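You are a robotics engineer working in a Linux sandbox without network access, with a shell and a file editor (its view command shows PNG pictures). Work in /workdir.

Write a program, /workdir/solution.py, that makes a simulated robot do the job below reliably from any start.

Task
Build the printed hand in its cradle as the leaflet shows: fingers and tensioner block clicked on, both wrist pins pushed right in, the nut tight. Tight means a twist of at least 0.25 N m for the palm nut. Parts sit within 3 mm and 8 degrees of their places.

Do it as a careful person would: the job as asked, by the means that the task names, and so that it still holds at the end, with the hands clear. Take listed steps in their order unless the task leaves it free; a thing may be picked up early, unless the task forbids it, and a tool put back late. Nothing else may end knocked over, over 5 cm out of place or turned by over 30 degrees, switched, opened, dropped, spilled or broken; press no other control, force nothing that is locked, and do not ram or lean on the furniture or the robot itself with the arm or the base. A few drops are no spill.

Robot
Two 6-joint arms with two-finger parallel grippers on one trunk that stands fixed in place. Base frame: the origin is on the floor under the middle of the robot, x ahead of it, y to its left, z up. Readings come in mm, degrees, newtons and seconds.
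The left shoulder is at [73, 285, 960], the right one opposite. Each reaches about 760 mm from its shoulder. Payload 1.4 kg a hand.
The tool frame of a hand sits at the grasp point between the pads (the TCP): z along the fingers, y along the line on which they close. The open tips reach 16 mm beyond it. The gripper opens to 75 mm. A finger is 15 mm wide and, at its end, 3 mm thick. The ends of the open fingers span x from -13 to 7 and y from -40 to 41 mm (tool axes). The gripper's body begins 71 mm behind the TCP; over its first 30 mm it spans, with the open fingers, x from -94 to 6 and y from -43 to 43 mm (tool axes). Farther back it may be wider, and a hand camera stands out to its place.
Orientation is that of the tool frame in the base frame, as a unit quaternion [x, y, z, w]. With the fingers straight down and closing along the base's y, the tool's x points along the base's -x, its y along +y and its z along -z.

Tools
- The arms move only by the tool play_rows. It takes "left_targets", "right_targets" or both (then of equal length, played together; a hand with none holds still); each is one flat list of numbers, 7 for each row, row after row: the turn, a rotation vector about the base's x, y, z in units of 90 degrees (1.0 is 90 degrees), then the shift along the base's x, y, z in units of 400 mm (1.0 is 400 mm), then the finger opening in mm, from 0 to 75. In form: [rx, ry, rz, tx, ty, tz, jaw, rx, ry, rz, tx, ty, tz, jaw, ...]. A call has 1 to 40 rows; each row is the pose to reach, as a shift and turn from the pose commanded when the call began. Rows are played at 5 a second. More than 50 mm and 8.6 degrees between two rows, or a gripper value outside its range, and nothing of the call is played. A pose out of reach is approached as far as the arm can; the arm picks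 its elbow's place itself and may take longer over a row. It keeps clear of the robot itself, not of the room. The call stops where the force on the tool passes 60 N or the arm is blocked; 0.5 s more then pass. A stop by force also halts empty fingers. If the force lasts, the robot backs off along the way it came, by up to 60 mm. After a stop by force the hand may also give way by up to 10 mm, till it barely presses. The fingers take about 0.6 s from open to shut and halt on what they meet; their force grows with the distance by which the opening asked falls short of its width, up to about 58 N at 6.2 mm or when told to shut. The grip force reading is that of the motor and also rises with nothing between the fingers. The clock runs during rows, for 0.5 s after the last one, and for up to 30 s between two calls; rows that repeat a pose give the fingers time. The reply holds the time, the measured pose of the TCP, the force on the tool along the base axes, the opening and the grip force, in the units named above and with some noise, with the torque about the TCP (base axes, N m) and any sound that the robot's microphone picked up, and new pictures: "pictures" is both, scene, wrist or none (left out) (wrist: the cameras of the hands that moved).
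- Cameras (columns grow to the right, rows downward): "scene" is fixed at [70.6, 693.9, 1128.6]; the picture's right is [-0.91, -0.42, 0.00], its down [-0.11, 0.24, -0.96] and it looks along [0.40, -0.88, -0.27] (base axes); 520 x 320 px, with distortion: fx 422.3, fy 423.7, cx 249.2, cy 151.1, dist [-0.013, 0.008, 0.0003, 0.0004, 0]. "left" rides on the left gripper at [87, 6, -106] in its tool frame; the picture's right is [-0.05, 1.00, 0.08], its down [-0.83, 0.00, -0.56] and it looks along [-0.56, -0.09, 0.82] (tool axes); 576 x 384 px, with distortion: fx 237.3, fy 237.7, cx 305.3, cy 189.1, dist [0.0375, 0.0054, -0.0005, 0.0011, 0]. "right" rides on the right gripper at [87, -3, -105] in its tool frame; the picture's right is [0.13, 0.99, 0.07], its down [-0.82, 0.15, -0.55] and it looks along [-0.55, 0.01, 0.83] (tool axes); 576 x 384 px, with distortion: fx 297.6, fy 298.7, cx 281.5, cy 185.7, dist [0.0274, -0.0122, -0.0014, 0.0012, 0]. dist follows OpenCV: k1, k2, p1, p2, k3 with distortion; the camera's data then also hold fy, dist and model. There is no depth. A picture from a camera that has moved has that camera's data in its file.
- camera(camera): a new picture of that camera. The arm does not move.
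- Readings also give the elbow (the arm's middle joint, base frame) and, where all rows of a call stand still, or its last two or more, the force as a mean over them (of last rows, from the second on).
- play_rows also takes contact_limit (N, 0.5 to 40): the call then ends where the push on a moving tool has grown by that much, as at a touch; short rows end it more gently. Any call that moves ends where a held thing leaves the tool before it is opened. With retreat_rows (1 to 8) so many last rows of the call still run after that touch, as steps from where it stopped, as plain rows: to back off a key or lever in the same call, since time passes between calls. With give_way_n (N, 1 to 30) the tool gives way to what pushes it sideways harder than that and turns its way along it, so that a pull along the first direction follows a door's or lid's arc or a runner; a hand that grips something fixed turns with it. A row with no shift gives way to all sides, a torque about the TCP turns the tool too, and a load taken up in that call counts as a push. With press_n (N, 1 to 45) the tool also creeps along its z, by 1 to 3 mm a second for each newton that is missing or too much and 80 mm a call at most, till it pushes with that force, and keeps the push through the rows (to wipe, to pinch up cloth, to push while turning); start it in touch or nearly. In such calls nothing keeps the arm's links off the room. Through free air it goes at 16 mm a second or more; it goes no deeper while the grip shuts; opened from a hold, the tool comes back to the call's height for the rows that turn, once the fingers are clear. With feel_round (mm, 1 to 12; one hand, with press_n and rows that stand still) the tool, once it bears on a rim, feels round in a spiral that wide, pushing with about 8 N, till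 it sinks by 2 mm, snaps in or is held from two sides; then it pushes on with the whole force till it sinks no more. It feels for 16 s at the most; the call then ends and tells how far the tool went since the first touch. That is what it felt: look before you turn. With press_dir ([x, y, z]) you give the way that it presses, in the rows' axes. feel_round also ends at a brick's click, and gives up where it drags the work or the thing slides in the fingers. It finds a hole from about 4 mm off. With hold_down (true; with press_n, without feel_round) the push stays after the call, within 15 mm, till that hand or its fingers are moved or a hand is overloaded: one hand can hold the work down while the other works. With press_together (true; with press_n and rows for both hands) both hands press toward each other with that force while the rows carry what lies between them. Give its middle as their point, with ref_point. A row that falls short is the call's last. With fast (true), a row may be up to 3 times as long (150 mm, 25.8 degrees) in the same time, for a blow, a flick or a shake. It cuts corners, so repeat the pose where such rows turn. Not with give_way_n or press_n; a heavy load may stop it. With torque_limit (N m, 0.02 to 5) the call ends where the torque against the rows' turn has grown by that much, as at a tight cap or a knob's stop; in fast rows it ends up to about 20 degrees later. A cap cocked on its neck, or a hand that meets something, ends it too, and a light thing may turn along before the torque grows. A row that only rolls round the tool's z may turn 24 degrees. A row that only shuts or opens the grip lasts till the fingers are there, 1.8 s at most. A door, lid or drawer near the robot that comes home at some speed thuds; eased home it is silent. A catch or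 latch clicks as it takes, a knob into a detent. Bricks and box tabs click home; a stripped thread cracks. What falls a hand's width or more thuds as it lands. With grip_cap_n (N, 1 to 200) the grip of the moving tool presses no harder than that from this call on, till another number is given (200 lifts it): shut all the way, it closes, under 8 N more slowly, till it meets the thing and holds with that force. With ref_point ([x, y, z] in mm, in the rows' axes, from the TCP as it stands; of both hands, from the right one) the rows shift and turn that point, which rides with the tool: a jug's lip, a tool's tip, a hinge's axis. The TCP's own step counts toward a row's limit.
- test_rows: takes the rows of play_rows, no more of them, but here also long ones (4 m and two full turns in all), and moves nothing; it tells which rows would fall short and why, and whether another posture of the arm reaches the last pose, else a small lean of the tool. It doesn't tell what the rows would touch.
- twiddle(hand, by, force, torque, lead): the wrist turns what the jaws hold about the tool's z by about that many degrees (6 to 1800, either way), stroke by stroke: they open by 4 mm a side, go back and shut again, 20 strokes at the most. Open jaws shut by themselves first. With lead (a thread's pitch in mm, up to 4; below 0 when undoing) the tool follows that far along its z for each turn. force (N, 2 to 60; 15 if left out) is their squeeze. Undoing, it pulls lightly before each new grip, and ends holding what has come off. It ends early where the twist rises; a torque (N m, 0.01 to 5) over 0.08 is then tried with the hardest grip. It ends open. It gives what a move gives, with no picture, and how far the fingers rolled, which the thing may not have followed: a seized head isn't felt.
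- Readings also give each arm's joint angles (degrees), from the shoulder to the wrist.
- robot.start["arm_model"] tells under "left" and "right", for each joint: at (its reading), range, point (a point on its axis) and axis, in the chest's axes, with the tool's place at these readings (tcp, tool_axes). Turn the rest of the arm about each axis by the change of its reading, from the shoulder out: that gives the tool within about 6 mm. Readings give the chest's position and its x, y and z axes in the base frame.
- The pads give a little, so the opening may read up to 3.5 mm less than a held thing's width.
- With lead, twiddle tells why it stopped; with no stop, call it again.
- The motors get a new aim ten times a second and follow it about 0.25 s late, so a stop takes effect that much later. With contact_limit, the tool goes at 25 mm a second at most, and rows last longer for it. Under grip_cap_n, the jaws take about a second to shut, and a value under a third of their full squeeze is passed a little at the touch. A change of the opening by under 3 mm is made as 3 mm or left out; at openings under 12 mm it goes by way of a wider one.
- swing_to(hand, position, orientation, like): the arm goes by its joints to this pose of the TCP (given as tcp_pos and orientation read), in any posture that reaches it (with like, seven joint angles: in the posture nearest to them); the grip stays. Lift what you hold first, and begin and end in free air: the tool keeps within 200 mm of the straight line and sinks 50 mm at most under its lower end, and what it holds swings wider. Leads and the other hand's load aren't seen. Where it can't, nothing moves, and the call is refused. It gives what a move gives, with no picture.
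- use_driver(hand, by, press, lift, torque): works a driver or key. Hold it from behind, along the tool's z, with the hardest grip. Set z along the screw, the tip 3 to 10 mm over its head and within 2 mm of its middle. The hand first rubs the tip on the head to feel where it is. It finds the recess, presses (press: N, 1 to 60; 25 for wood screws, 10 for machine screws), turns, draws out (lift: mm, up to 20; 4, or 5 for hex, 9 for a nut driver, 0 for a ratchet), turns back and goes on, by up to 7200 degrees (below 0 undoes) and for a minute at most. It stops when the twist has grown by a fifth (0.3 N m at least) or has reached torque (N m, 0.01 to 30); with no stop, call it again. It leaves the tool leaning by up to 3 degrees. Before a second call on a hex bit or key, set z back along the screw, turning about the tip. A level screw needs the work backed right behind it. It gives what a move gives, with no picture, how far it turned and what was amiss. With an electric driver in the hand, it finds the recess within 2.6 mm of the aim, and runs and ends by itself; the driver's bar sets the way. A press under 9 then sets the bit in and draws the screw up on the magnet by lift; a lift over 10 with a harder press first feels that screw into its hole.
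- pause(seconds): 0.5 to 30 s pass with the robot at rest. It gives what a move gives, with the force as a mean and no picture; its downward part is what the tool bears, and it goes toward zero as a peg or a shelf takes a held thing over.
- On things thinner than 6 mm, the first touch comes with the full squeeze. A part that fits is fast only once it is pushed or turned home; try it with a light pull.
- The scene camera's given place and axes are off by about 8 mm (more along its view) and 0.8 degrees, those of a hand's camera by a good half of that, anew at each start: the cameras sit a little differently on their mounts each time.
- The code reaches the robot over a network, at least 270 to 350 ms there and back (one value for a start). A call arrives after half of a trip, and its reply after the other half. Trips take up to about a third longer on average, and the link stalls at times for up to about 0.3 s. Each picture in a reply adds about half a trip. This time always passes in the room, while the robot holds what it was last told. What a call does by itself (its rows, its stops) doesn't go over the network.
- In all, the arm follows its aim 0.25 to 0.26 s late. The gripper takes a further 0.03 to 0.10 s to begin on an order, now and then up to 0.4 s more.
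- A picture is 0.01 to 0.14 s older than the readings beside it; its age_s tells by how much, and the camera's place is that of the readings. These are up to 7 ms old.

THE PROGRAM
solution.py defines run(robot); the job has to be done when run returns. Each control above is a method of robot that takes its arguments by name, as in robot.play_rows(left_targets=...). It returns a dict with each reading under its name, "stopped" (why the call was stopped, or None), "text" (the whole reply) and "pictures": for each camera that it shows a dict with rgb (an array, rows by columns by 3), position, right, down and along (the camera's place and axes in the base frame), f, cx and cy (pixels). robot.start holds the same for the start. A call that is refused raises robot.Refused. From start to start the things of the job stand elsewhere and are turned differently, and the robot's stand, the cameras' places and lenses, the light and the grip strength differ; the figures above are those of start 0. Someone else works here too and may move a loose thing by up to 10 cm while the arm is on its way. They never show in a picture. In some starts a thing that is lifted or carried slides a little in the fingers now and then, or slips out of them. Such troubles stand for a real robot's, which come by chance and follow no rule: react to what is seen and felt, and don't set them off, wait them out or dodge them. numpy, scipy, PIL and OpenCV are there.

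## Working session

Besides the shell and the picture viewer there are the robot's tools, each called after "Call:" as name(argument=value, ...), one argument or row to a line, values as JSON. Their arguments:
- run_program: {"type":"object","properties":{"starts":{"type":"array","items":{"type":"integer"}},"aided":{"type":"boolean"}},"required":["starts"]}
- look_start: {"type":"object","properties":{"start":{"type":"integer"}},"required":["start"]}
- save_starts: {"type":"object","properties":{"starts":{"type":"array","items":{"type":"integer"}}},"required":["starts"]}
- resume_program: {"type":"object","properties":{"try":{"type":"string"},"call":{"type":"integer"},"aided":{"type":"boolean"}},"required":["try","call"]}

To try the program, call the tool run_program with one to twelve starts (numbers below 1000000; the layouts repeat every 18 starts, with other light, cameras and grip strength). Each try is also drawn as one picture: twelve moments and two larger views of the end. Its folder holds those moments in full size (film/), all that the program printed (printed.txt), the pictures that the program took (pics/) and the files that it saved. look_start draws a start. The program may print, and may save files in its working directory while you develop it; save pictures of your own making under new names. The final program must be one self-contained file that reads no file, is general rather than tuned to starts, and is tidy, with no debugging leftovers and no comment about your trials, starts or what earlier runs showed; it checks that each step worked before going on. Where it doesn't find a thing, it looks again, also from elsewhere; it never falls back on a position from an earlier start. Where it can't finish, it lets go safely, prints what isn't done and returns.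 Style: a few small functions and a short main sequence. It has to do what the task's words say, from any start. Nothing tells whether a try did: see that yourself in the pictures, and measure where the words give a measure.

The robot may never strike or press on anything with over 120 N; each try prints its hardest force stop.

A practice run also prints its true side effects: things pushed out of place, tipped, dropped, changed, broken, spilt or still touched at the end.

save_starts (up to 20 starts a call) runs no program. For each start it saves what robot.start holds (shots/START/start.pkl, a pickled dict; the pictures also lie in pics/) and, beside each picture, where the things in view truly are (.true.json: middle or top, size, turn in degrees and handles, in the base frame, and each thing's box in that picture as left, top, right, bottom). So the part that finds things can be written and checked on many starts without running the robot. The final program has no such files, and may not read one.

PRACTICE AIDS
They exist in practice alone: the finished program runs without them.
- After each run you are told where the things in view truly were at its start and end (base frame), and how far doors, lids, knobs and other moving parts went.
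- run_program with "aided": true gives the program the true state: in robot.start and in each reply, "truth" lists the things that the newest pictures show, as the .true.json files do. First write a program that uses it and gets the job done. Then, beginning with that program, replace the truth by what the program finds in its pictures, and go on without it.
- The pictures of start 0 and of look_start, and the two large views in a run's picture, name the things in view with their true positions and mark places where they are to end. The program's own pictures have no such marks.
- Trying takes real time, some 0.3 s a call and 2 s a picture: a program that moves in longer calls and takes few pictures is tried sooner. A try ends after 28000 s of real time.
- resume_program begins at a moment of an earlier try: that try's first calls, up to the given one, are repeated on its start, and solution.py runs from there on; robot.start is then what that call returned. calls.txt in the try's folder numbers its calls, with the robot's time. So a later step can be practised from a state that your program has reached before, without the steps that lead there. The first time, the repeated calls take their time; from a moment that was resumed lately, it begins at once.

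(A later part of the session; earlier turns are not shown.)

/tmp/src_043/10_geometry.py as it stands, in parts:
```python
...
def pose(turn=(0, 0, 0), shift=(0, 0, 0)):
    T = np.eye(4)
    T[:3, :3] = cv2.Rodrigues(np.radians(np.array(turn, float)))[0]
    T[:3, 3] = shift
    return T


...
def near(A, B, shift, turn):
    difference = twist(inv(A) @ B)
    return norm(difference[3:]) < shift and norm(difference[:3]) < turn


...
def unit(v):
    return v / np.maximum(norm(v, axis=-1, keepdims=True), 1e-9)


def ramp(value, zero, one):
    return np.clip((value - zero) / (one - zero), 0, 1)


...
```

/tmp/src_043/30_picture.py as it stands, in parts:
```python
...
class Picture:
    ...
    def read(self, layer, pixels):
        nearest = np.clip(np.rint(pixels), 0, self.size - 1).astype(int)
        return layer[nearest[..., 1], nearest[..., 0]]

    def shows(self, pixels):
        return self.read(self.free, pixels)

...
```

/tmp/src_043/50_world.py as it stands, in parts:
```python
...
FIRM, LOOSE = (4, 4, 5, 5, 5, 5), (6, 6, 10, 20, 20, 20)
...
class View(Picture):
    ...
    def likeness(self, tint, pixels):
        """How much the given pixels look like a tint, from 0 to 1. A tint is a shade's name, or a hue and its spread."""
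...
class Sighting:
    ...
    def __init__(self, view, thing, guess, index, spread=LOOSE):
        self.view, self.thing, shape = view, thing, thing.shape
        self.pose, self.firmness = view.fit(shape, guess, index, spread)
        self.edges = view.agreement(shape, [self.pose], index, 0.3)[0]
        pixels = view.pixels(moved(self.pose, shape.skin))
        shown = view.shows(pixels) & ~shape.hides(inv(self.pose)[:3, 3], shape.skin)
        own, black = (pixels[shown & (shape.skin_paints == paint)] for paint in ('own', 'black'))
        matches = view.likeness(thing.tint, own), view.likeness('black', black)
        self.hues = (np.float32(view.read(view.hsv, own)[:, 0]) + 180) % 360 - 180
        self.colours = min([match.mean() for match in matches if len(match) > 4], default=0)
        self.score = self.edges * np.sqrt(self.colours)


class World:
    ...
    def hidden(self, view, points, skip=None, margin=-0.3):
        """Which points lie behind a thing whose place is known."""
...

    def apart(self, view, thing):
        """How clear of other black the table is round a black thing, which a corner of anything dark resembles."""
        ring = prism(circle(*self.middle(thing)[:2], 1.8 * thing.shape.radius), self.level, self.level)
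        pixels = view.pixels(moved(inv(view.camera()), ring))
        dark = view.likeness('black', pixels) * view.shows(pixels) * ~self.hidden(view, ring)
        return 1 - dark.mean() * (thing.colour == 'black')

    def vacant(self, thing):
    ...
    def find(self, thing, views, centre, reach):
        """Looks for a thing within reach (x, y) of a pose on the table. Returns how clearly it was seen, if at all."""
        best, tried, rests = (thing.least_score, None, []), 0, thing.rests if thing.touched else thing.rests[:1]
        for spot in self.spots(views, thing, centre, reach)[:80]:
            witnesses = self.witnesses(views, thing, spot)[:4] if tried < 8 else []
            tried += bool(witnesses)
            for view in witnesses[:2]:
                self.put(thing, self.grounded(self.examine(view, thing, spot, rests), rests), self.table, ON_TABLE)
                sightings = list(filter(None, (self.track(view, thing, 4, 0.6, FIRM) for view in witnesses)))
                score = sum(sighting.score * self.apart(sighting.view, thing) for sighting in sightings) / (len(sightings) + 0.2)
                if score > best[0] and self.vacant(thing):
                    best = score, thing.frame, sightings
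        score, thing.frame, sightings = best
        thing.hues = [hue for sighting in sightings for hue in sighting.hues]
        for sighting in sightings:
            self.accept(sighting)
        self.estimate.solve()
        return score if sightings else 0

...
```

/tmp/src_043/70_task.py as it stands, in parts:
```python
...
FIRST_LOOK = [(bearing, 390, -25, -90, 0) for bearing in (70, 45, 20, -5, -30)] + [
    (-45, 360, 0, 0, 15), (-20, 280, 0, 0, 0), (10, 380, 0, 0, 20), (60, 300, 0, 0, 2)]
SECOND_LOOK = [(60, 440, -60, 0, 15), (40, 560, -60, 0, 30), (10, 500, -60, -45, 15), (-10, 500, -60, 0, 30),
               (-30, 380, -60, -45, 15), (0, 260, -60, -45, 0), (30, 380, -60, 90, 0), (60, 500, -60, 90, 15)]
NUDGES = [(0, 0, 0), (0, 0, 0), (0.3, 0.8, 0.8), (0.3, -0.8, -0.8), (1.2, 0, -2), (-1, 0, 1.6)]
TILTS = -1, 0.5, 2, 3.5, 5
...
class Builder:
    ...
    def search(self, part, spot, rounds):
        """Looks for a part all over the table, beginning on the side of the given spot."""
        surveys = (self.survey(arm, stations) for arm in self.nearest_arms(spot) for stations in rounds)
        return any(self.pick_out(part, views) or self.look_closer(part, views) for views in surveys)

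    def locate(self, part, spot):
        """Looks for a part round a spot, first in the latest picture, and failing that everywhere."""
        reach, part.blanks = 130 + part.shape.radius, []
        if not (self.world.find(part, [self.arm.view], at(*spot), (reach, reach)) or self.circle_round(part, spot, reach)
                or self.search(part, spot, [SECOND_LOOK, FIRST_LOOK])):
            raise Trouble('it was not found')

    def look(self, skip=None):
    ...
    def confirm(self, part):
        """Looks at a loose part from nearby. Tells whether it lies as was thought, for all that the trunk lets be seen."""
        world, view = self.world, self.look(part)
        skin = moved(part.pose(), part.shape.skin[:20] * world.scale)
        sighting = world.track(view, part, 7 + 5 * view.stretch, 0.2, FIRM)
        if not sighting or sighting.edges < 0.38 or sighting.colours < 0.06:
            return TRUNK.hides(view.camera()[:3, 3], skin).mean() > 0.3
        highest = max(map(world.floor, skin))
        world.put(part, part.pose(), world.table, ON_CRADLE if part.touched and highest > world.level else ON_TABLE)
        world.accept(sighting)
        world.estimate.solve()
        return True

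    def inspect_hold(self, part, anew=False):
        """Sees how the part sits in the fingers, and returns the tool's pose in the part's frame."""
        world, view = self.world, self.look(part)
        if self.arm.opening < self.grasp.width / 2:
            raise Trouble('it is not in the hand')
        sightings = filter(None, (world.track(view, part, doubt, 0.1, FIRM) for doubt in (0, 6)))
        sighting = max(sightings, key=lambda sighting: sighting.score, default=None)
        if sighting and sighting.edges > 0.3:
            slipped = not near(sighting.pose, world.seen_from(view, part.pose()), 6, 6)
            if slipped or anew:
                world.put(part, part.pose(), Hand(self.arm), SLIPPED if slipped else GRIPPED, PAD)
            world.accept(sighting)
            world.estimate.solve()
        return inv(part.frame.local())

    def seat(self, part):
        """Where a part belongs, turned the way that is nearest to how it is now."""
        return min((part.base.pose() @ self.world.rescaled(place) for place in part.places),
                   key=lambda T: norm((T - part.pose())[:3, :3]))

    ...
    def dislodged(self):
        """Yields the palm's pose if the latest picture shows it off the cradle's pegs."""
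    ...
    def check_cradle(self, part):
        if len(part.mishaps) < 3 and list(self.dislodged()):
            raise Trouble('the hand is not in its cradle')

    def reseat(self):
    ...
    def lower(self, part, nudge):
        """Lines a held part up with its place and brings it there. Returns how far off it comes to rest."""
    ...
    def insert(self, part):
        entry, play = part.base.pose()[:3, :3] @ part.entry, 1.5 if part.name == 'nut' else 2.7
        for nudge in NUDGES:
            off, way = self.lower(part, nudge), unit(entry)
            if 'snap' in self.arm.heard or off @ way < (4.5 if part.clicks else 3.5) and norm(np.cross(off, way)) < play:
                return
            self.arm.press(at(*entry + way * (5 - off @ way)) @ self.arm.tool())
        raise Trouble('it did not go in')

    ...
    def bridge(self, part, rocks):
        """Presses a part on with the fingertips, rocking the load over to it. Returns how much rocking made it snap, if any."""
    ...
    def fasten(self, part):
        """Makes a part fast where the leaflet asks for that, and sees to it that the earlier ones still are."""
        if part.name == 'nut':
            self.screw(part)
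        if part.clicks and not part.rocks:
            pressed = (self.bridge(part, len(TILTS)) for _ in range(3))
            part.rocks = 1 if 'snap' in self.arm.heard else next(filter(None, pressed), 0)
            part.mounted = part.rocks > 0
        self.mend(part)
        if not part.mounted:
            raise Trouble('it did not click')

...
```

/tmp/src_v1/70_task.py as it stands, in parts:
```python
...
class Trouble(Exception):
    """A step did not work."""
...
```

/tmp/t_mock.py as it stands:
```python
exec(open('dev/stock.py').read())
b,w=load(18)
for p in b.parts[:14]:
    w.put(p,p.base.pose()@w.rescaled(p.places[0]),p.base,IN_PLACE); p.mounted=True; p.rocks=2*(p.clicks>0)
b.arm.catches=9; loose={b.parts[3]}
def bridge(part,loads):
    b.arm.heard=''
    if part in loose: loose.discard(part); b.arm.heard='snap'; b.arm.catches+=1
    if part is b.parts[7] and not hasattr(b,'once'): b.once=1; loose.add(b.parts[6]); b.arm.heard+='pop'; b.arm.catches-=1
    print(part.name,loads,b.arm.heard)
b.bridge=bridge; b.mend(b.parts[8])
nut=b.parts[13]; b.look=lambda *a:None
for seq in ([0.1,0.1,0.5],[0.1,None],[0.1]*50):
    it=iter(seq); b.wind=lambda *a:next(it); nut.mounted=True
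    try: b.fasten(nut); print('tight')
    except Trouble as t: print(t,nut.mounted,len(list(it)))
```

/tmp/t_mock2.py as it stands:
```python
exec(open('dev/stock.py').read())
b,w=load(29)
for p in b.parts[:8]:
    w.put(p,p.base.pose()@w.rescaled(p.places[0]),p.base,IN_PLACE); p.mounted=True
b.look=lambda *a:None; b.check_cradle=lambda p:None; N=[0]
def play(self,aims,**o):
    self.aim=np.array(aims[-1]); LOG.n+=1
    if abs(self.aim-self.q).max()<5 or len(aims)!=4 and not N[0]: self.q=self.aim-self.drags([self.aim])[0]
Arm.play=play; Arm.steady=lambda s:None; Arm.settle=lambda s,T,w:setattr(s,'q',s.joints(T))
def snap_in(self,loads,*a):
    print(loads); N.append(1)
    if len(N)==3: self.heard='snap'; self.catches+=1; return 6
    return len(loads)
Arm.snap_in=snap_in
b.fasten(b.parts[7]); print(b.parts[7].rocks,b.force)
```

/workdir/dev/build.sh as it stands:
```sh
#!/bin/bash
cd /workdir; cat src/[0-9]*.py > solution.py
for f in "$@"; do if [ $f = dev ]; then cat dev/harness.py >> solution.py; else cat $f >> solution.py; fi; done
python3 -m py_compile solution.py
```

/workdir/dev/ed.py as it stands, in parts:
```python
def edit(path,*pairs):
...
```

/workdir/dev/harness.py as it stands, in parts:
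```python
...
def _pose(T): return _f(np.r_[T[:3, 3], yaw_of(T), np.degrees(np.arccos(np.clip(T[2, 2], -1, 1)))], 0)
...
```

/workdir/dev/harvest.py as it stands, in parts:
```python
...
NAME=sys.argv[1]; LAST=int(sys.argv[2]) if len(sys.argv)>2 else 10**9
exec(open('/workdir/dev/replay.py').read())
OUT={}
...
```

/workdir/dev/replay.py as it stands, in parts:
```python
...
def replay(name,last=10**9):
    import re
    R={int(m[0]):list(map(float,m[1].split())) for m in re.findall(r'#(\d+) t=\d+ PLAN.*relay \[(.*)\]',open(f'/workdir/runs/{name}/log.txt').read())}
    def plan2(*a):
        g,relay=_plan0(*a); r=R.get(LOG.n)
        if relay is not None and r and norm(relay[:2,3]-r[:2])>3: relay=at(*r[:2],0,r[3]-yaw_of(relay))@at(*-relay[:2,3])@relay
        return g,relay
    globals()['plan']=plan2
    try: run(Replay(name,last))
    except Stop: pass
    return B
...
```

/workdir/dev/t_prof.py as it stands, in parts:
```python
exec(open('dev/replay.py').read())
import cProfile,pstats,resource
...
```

```bash
cd /workdir && python3 - <<'E'
import sys; sys.path.insert(0,'/workdir/dev'); from ed import edit
edit('src/50_world.py',
("""        self.hues = (np.float32(view.read(view.hsv, own)[:, 0]) + 180) % 360 - 180
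""","""        hues, _, values = np.float32(view.read(view.hsv, own)).T
        self.hues, self.shade = (hues + 180) % 360 - 180, np.median([*values, 1]) + 0.01
"""),
("""    def apart(self, view, thing):
        \"\"\"How clear of other black the table is round a black thing, which a corner of anything dark resembles.\"\"\"
        ring""","""    def apart(self, sighting):
        \"\"\"How clear of equally dark patches the table is round a black thing, which a corner of anything dark resembles.\"\"\"
        view, thing = sighting.view, sighting.thing
        ring"""),
("""        dark = view.likeness('black', pixels) * view.shows(pixels) * ~self.hidden(view, ring)
        return 1 - dark.mean() * (thing.colour == 'black')
""","""        dark = view.likeness('black', pixels) * ramp(view.read(view.hsv, pixels)[:, 2] / sighting.shade, 2.3, 1.4)
        return 1 - np.mean(dark * view.shows(pixels) * ~self.hidden(view, ring)) * (thing.colour == 'black')
"""),
("self.apart(sighting.view, thing)","self.apart(sighting)"))
edit('src/70_task.py',
("""                or self.search(part, spot, [SECOND_LOOK, FIRST_LOOK])):
""","""                or self.search(part, spot, [SECOND_LOOK, FIRST_LOOK])):
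            part.least_score *= 0.85
"""),
("""        if not sighting or sighting.edges < 0.38 or sighting.colours < 0.06:
""","""        by_shape_alone = 0.45 if part.colour == 'white' else 0.62  # glare and shadow take a part's colour away
        if not sighting or sighting.edges < (0.38 if sighting.colours > 0.06 else by_shape_alone):
"""),
("for doubt in (0, 6)))","for doubt in (0, 6, 14)[:2 + part.large]))"),
("""        if len(part.mishaps) < 3 and list(self.dislodged()):
            raise Trouble('the hand is not in its cradle')
""","""        \"\"\"The hand has to be in its cradle, unless it hangs on the held part and is about to go back down with that.\"\"\"
        for T in self.dislodged():
            hangs = self.grasp and near(T @ inv(self.parts[0].pose()) @ self.seat(part), part.pose(), 6, 20)
            if len(part.mishaps) < 3 and not hangs:
                raise Trouble('the hand is not in its cradle')
"""),
("""        entry, play = part.base.pose()[:3, :3] @ part.entry, 1.5 if part.name == 'nut' else 2.7
        for nudge in NUDGES:
            off, way = self.lower(part, nudge), unit(entry)
""","""        entry = part.base.pose()[:3, :3] @ part.entry
        for nudge in NUDGES:
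            off, way, play = self.lower(part, nudge), unit(entry), 1.5 + 0.7 * any(nudge) if part.name == 'nut' else 2.7
"""),
("""            pressed = (self.bridge(part, len(TILTS)) for _ in range(3))
""","""            pressed = (self.bridge(part, len(TILTS)) for _ in range(3) if near(part.pose(), self.seat(part), 4.5, 10))
"""))
E
grep -n "large" src/*.py | head -20; grep -n "def near" -A6 src/10_geometry.py; grep -n "def ramp" -A4 src/10_geometry.py
grep -n "RESULT yellow tip" -B3 -A22 runs/043_start176/log.txt | grep -v " press " | cut -c1-170 | head -40
```

```text
src/50_world.py:115:        self.rests, self.large = [self.touching(at())], self.shape.radius > 60
src/50_world.py:239:            steps, depths = around(doubt, max(norm(middle) / 220, doubt / 16)), around(min(1.5 * doubt, 18) * thing.large, 3)
src/50_world.py:354:        """Finds a large thing by its outline, within reach (x, y, turn) of a pose on the table."""
src/70_task.py:111:        """Takes a picture and learns from the things in it that lie where they were, first from the large ones."""
src/70_task.py:114:        for large, least in ((True, 0.1), (False, 0.4)):
src/70_task.py:116:                sighting = thing.large == large and world.track(view, thing, 4 + 8 * view.stretch, least, FIRM)
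src/70_task.py:158:        sightings = filter(None, (world.track(view, part, doubt, 0.1, FIRM) for doubt in (0, 6, 14)[:2 + part.large]))
50:def near(A, B, shift, turn):
51-    difference = twist(inv(A) @ B)
52-    return norm(difference[3:]) < shift and norm(difference[:3]) < turn
53-
54-
55-def yaw_of(T):
56-    return np.degrees(np.arctan2(T[1, 0], T[0, 0]))
63:def ramp(value, zero, one):
64-    return np.clip((value - zero) / (one - zero), 0, 1)
65-
66-
67-def shifted(T, *steps):
179-  #536 LOWER yellow tip [0.4 0.0 0.4 -0.1 -0.0 1.4] base [-0.8 -0.1 -0.7 0.8 -0.2 0.0]
182:  #544 RESULT yellow tip e=0.68 c=0.82 lat 6.3 ray 1.7 rot 3.0 [0.0 0.3 0.6 7.4 -0.4 0.5] | true [1.1 -1.1 -1.7] -93 0
183-  #544 BRIDGE left [70] [-13 59 43 75 13 84]
184-  #548 SEAT 0 e=0.65 st=0.25 [-0.2 -0.3 -0.2 0.7 -0.1 1.0]
193-  #564 BRIDGED yellow tip 0/5 
194-  #564 BRIDGE left [70] [-14 60 43 75 13 84]
195-  #567 SEAT 0 e=0.65 st=0.21 [-0.1 -0.2 0.5 0.3 0.2 0.9]
204-    #580 play_rows F=[-8.0, 1.3, 2.3] w=69.7 stopped in row 1 (left hand): the arm was blocked (hand on something outside); the commanded pose is now the measured one
--
280-  #765 LOWER yellow tip [0.0 0.1 -0.0 0.3 -0.3 1.3] base [-0.7 0.1 -0.8 0.7 -0.1 -0.0]
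283:  #772 RESULT yellow tip e=0.67 c=0.85 lat 0.7 ray -1.9 rot 1.5 [0.0 0.1 -0.3 1.1 0.2 0.1] | true [-1.1 0.0 -0.3] -94 0
284-  #772 BRIDGE left [70] [-13 60 43 76 13 85]
291-    #788 play_rows F=[-2.4, 1.0, 49.6] w=69.4 heard: snap
293-  #790 BRIDGED yellow tip 3/5 snap
294-  #790 FAST yellow tip True real=1761
295-#790 t=188 PLAN orange tip at [315 334 742 -151 0] left cost 0 w 15 lean 6  relay [442 548 742 135 0]
296-  #793 confirm True e=0.68 c=0.66 lat 0.6 ray -0.6 rot 1.1 | true [-0.5 -0.7 -1.2] 116 0
297-  #796 confirm True e=0.65 c=0.46 lat 0.4 ray -1.6 rot 0.7 | true [-0.5 -0.3 -1.2] 116 0
298-  #804 hold w=14.3 e=0.57 c=0.57 lat 0.2 ray -0.7 rot 3.3 [-2.0 0.6 -0.5 -0.7 -0.3 -0.4] | true [0.0 -0.6 -0.6] 115 0
299-  #806 hold w=14.3 e=0.65 c=0.63 lat 0.2 ray -0.7 rot 0.9 [-2.6 1.0 -0.4 -0.6 -0.5 -0.4] | true [0.2 -0.2 -1.5] 41 2
300-#810 t=195 PLAN orange tip at [442 548 742 135 0] left cost 3 w 15 lean 18  
301-  #813 confirm True e=0.72 c=0.71 lat 1.1 ray -0.6 rot 2.1 | true [-0.0 -0.2 -1.2] 41 0
302-  #816 confirm True e=0.80 c=0.76 lat 0.5 ray -1.7 rot 1.7 | true [0.5 -0.1 -1.0] 41 0
303-  #820 hold w=14.3 e=0.74 c=0.90 lat 0.2 ray -0.6 rot 0.6 [-0.0 0.6 0.2 0.1 -0.0 -0.5] | true [-0.1 -0.7 -2.1] 41 0
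304-  #823 hold w=14.3 e=0.77 c=0.38 lat 0.1 ray 0.5 rot 0.5 [0.0 0.2 0.0 0.1 -0.0 -0.4] | true [-0.2 -0.1 -0.7] -93 2
305-  #825 hold w=14.3 e=0.79 c=0.47 lat 0.0 ray 0.1 rot 0.1 [0.1 0.2 0.1 0.1 -0.0 -0.4] | true [-0.0 -0.6 -1.2] -93 1
```

```bash
cd /workdir && dev/build.sh dev && cat > /tmp/q3.py <<'E'
exec(open('dev/replay.py').read())
import io,re; OUT=sys.stdout; S=sys.stdout=io.StringIO()
name=sys.argv[1]; txt=open(f'runs/{name}/log.txt').read()
last=int(sys.argv[2]) if len(sys.argv)>2 else int(re.search(r'#(\d+) t=\d+ PLAN palm',txt)[1])
b=replay(name,last+1); sys.stdout=OUT
L=S.getvalue().split('\n')
print('\n'.join(l[:200] for l in [l for l in L if ' press ' not in l][-14:]))
print([(p.name,p.frame and _pose(p.pose()),getattr(p,'score',0)) for p in b.parts if 'pin' in p.name])
print(re.search('STOCK.*',txt)[0])
E
(timeout 500 python3 /tmp/q3.py 043_start188 > /tmp/a1.txt 2>&1 &) ; timeout 500 python3 /tmp/q3.py 043_start174 141 > /tmp/a2.txt 2>&1; sleep 20; cat /tmp/a1.txt /tmp/a2.txt
```

```text
    return any(self.pick_out(part, views) or self.look_closer(part, views) for views in surveys)
                                                                                        ^^^^^^^
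  File "solution.py", line 1470, in <genexpr>
    surveys = (self.survey(arm, stations) for arm in self.nearest_arms(spot) for stations in rounds)
               ~~~~~~~~~~~^^^^^^^^^^^^^^^
  File "solution.py", line 1411, in survey
    views.append(arm.photograph())
                 ~~~~~~~~~~~~~~^^
  File "solution.py", line 533, in photograph
    self.view = View(self, self.robot.camera(camera=self.side)['pictures'][self.side], self.opening)
                           ~~~~~~~~~~~~~~~~~~~~~~~~~~~~~~~~~~~~~~~~~~~~~~~^^^^^^^^^^^
KeyError: 'right'
ENOUGH Error

[('first wrist pin', '[479 -468 744 73 0]', np.float64(0.39062851150695366)), ('second wrist pin', '[584 -197 744 -93 0]', np.float64(0.4106547426745656))]
STOCK scale 0.931 level 735.9 [390 -280 754 3 0] [628 -283 736 6 0] 0.49 0.41 0.44 0.45 0.36 0.35 0.33 0.39 0.29 0.39 0.36 0.39 0.73 0.44 0.65 0.39 NO:second wrist pin 0.39
#102 t=55 PLAN palm at [491 -497 744 -72 1] right cost 3 w 14 lean 6  
  #104 confirm True e=0.64 c=0.88 lat 13.2 ray -9.8 rot 1.7 | true [10.0 -0.9 0.2] -164 0
  #107 confirm False e=0.27 c=0.63 lat 9.2 ray -11.8 rot 1.0 | true [10.1 -0.8 0.3] -164 0
  #109 confirm False e=0.27 c=0.63 lat 8.5 ray -11.1 rot 1.7 | true [10.0 -0.9 0.3] -164 0
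palm: the hand was held up
  #124 confirm True e=0.62 c=0.82 lat 9.3 ray 3.5 rot 1.2 | true [-0.1 -0.2 0.5] -163 0
  #124 find palm 1v 0.47 [488 -498 744 -73 0] | true [-0.2 -0.2 0.6] -163 0
#124 t=56 PLAN palm at [488 -498 744 -73 0] right cost 12 w 14 lean 24  
  #126 confirm True e=0.63 c=0.88 lat 0.6 ray -0.3 rot 0.4 | true [-0.7 0.2 0.6] -163 0
  #131 confirm True e=0.62 c=0.81 lat 0.8 ray 0.7 rot 0.3 | true [-0.0 -0.0 0.7] -163 0
  #136 hold w=13.0 e=0.62 c=0.76 lat 0.3 ray 1.0 rot 0.4 [0.3 0.1 0.3 -0.0 0.0 0.6] | true [-0.2 -0.0 0.4] -164 2
  #138 hold w=13.0 e=0.60 c=0.59 lat 0.1 ray 0.7 rot 0.1 [0.2 0.1 0.3 -0.2 -0.0 0.7] | true [0.4 -0.9 0.6] -84 1
  #140 hold w=13.3 e=0.36 c=0.67 lat 12.2 ray -0.4 rot 1.1 [0.6 1.1 0.5 8.8 0.1 7.1] | true [1.1 -0.6 -0.5] -84 6

[('first wrist pin', '[339 148 752 138 0]', np.float64(0.39431858855316265)), ('second wrist pin', '[483 290 752 75 0]', np.float64(0.44638989797802353))]
STOCK scale 0.950 level 743.2 [462 -113 761 6 0] [655 -178 743 7 0] 0.46 0.26 0.36 0.45 0.41 0.32 0.34 0.34 0.47 0.39 0.35 0.46 0.68 0.64 0.68 0.39 0.41 0.43
```

```bash
cd /workdir && python3 - <<'E'
import sys; sys.path.insert(0,'/workdir/dev'); from ed import edit
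edit('src/70_task.py',("7 + 5 * view.stretch, 0.2, FIRM)","7 + 7 * part.large + 5 * view.stretch, 0.2, FIRM)"))
E
dev/build.sh dev && (timeout 550 python3 dev/t_all.py 18 > /tmp/a1.txt 2>&1 &) ; timeout 300 python3 /tmp/q3.py 043_start174 110 > /tmp/a2.txt 2>&1;  timeout 120 python3 /tmp/t_mock.py 2>&1 | tail -8 | cut -c1-200; timeout 120 python3 /tmp/t_mock2.py 2>&1 | tail -8| cut -c1-200;  tail -n 22 /tmp/a1.txt /tmp/a2.txt | cut -c1-200
```

```text
orange tip 3 
green tip 3 snap
yellow link 3 
orange link 3 snap
  #0 FAST nut True real=1
tight
it missed the thread False 0
it missed the thread False 36
  #0 BRIDGE left [67] [-19 69 30 61 -24 -43]
[(15, -1), (25, -1), (35, -1), (45, -1), (45, 0.5), (45, 2), (45, 3.5), (45, 5)]
  #9 BRIDGED yellow tip 0/5 
  #9 BRIDGE left [67] [-19 69 30 61 -24 -43]
[(15, -1), (25, -1), (35, -1), (45, -1), (55, -1), (55, 0.5), (55, 2), (55, 3.5), (55, 5)]
  #14 BRIDGED yellow tip 2/5 snap
  #14 FAST yellow tip True real=1
2 55
==> /tmp/a1.txt <==
18 r4 r8r2/R0,9 r3/R0,9 r0r2/R0,9 r4/R0,9 r0r2/R0,9 r11/R0,15 r5/R0,21 r11/R0,21 l0r4/R0,15 r42~[24 0 34]^10r2/R0,15 r3 r5 r16r2/245 l8r3/OR0,0,-1 r10 r5 r2/R0,9

==> /tmp/a2.txt <==
  #66 hold w=13.1 e=0.62 c=0.86 lat 0.1 ray -0.3 rot 0.1 [-0.4 -0.0 -0.8 0.5 -0.1 -0.1] | true [0.3 -0.9 0.5] -15 0
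#70 t=53 PLAN palm at [394 193 743 75 0] right cost 9 w 61 lean 30  relay [493 -499 743 -75 0]
  #76 confirm True e=0.64 c=0.81 lat 2.9 ray -9.5 rot 0.5 | true [1.6 0.6 0.7] -15 0
  #79 confirm True e=0.60 c=0.83 lat 0.8 ray 2.2 rot 0.3 | true [1.1 -1.3 0.5] -15 0
  #81 confirm True e=0.62 c=0.76 lat 0.1 ray 0.2 rot 0.1 | true [1.1 -1.1 0.5] -15 0
  #89 hold w=61.4 e=0.72 c=0.78 lat 0.6 ray 2.1 rot 0.3 [-0.1 0.1 -0.1 -0.9 -0.1 0.6] | true [1.9 0.1 -0.5] -15 2
  #92 hold w=61.4 e=0.71 c=0.76 lat 0.1 ray 0.8 rot 0.6 [0.4 0.3 0.2 -1.1 0.3 0.6] | true [-0.7 0.2 -0.0] -165 1
#96 t=54 PLAN palm at [493 -499 744 -75 0] right cost 3 w 14 lean 12  
  #98 confirm True e=0.61 c=0.89 lat 13.2 ray -7.5 rot 1.1 | true [8.7 1.1 0.2] -164 0
  #102 confirm True e=0.66 c=0.81 lat 10.4 ray 2.3 rot 0.3 | true [-1.0 -1.1 0.5] -164 0
palm: the hand was held up
  #104 confirm True e=0.64 c=0.89 lat 12.0 ray -9.9 rot 1.1 | true [10.9 -0.5 0.3] -164 0
  #104 find palm 1v 0.00 NOT FOUND 

[('first wrist pin', '[339 149 752 138 0]', np.float64(0.39431858855316265)), ('second wrist pin', '[483 290 752 75 0]', np.float64(0.44638989797802353))]
STOCK scale 0.950 level 743.2 [462 -113 761 6 0] [655 -178 743 7 0] 0.46 0.26 0.36 0.45 0.41 0.32 0.34 0.34 0.47 0.39 0.35 0.46 0.68 0.64 0.68 0.39 0.41 0.43
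```

```bash
cd /workdir && cp -r src /tmp/src_044 && cp solution.py /tmp/sol_044.py && df -h /workdir | tail -1
```

```text
/dev/vda        252G  6.0G   76G   8% /
```

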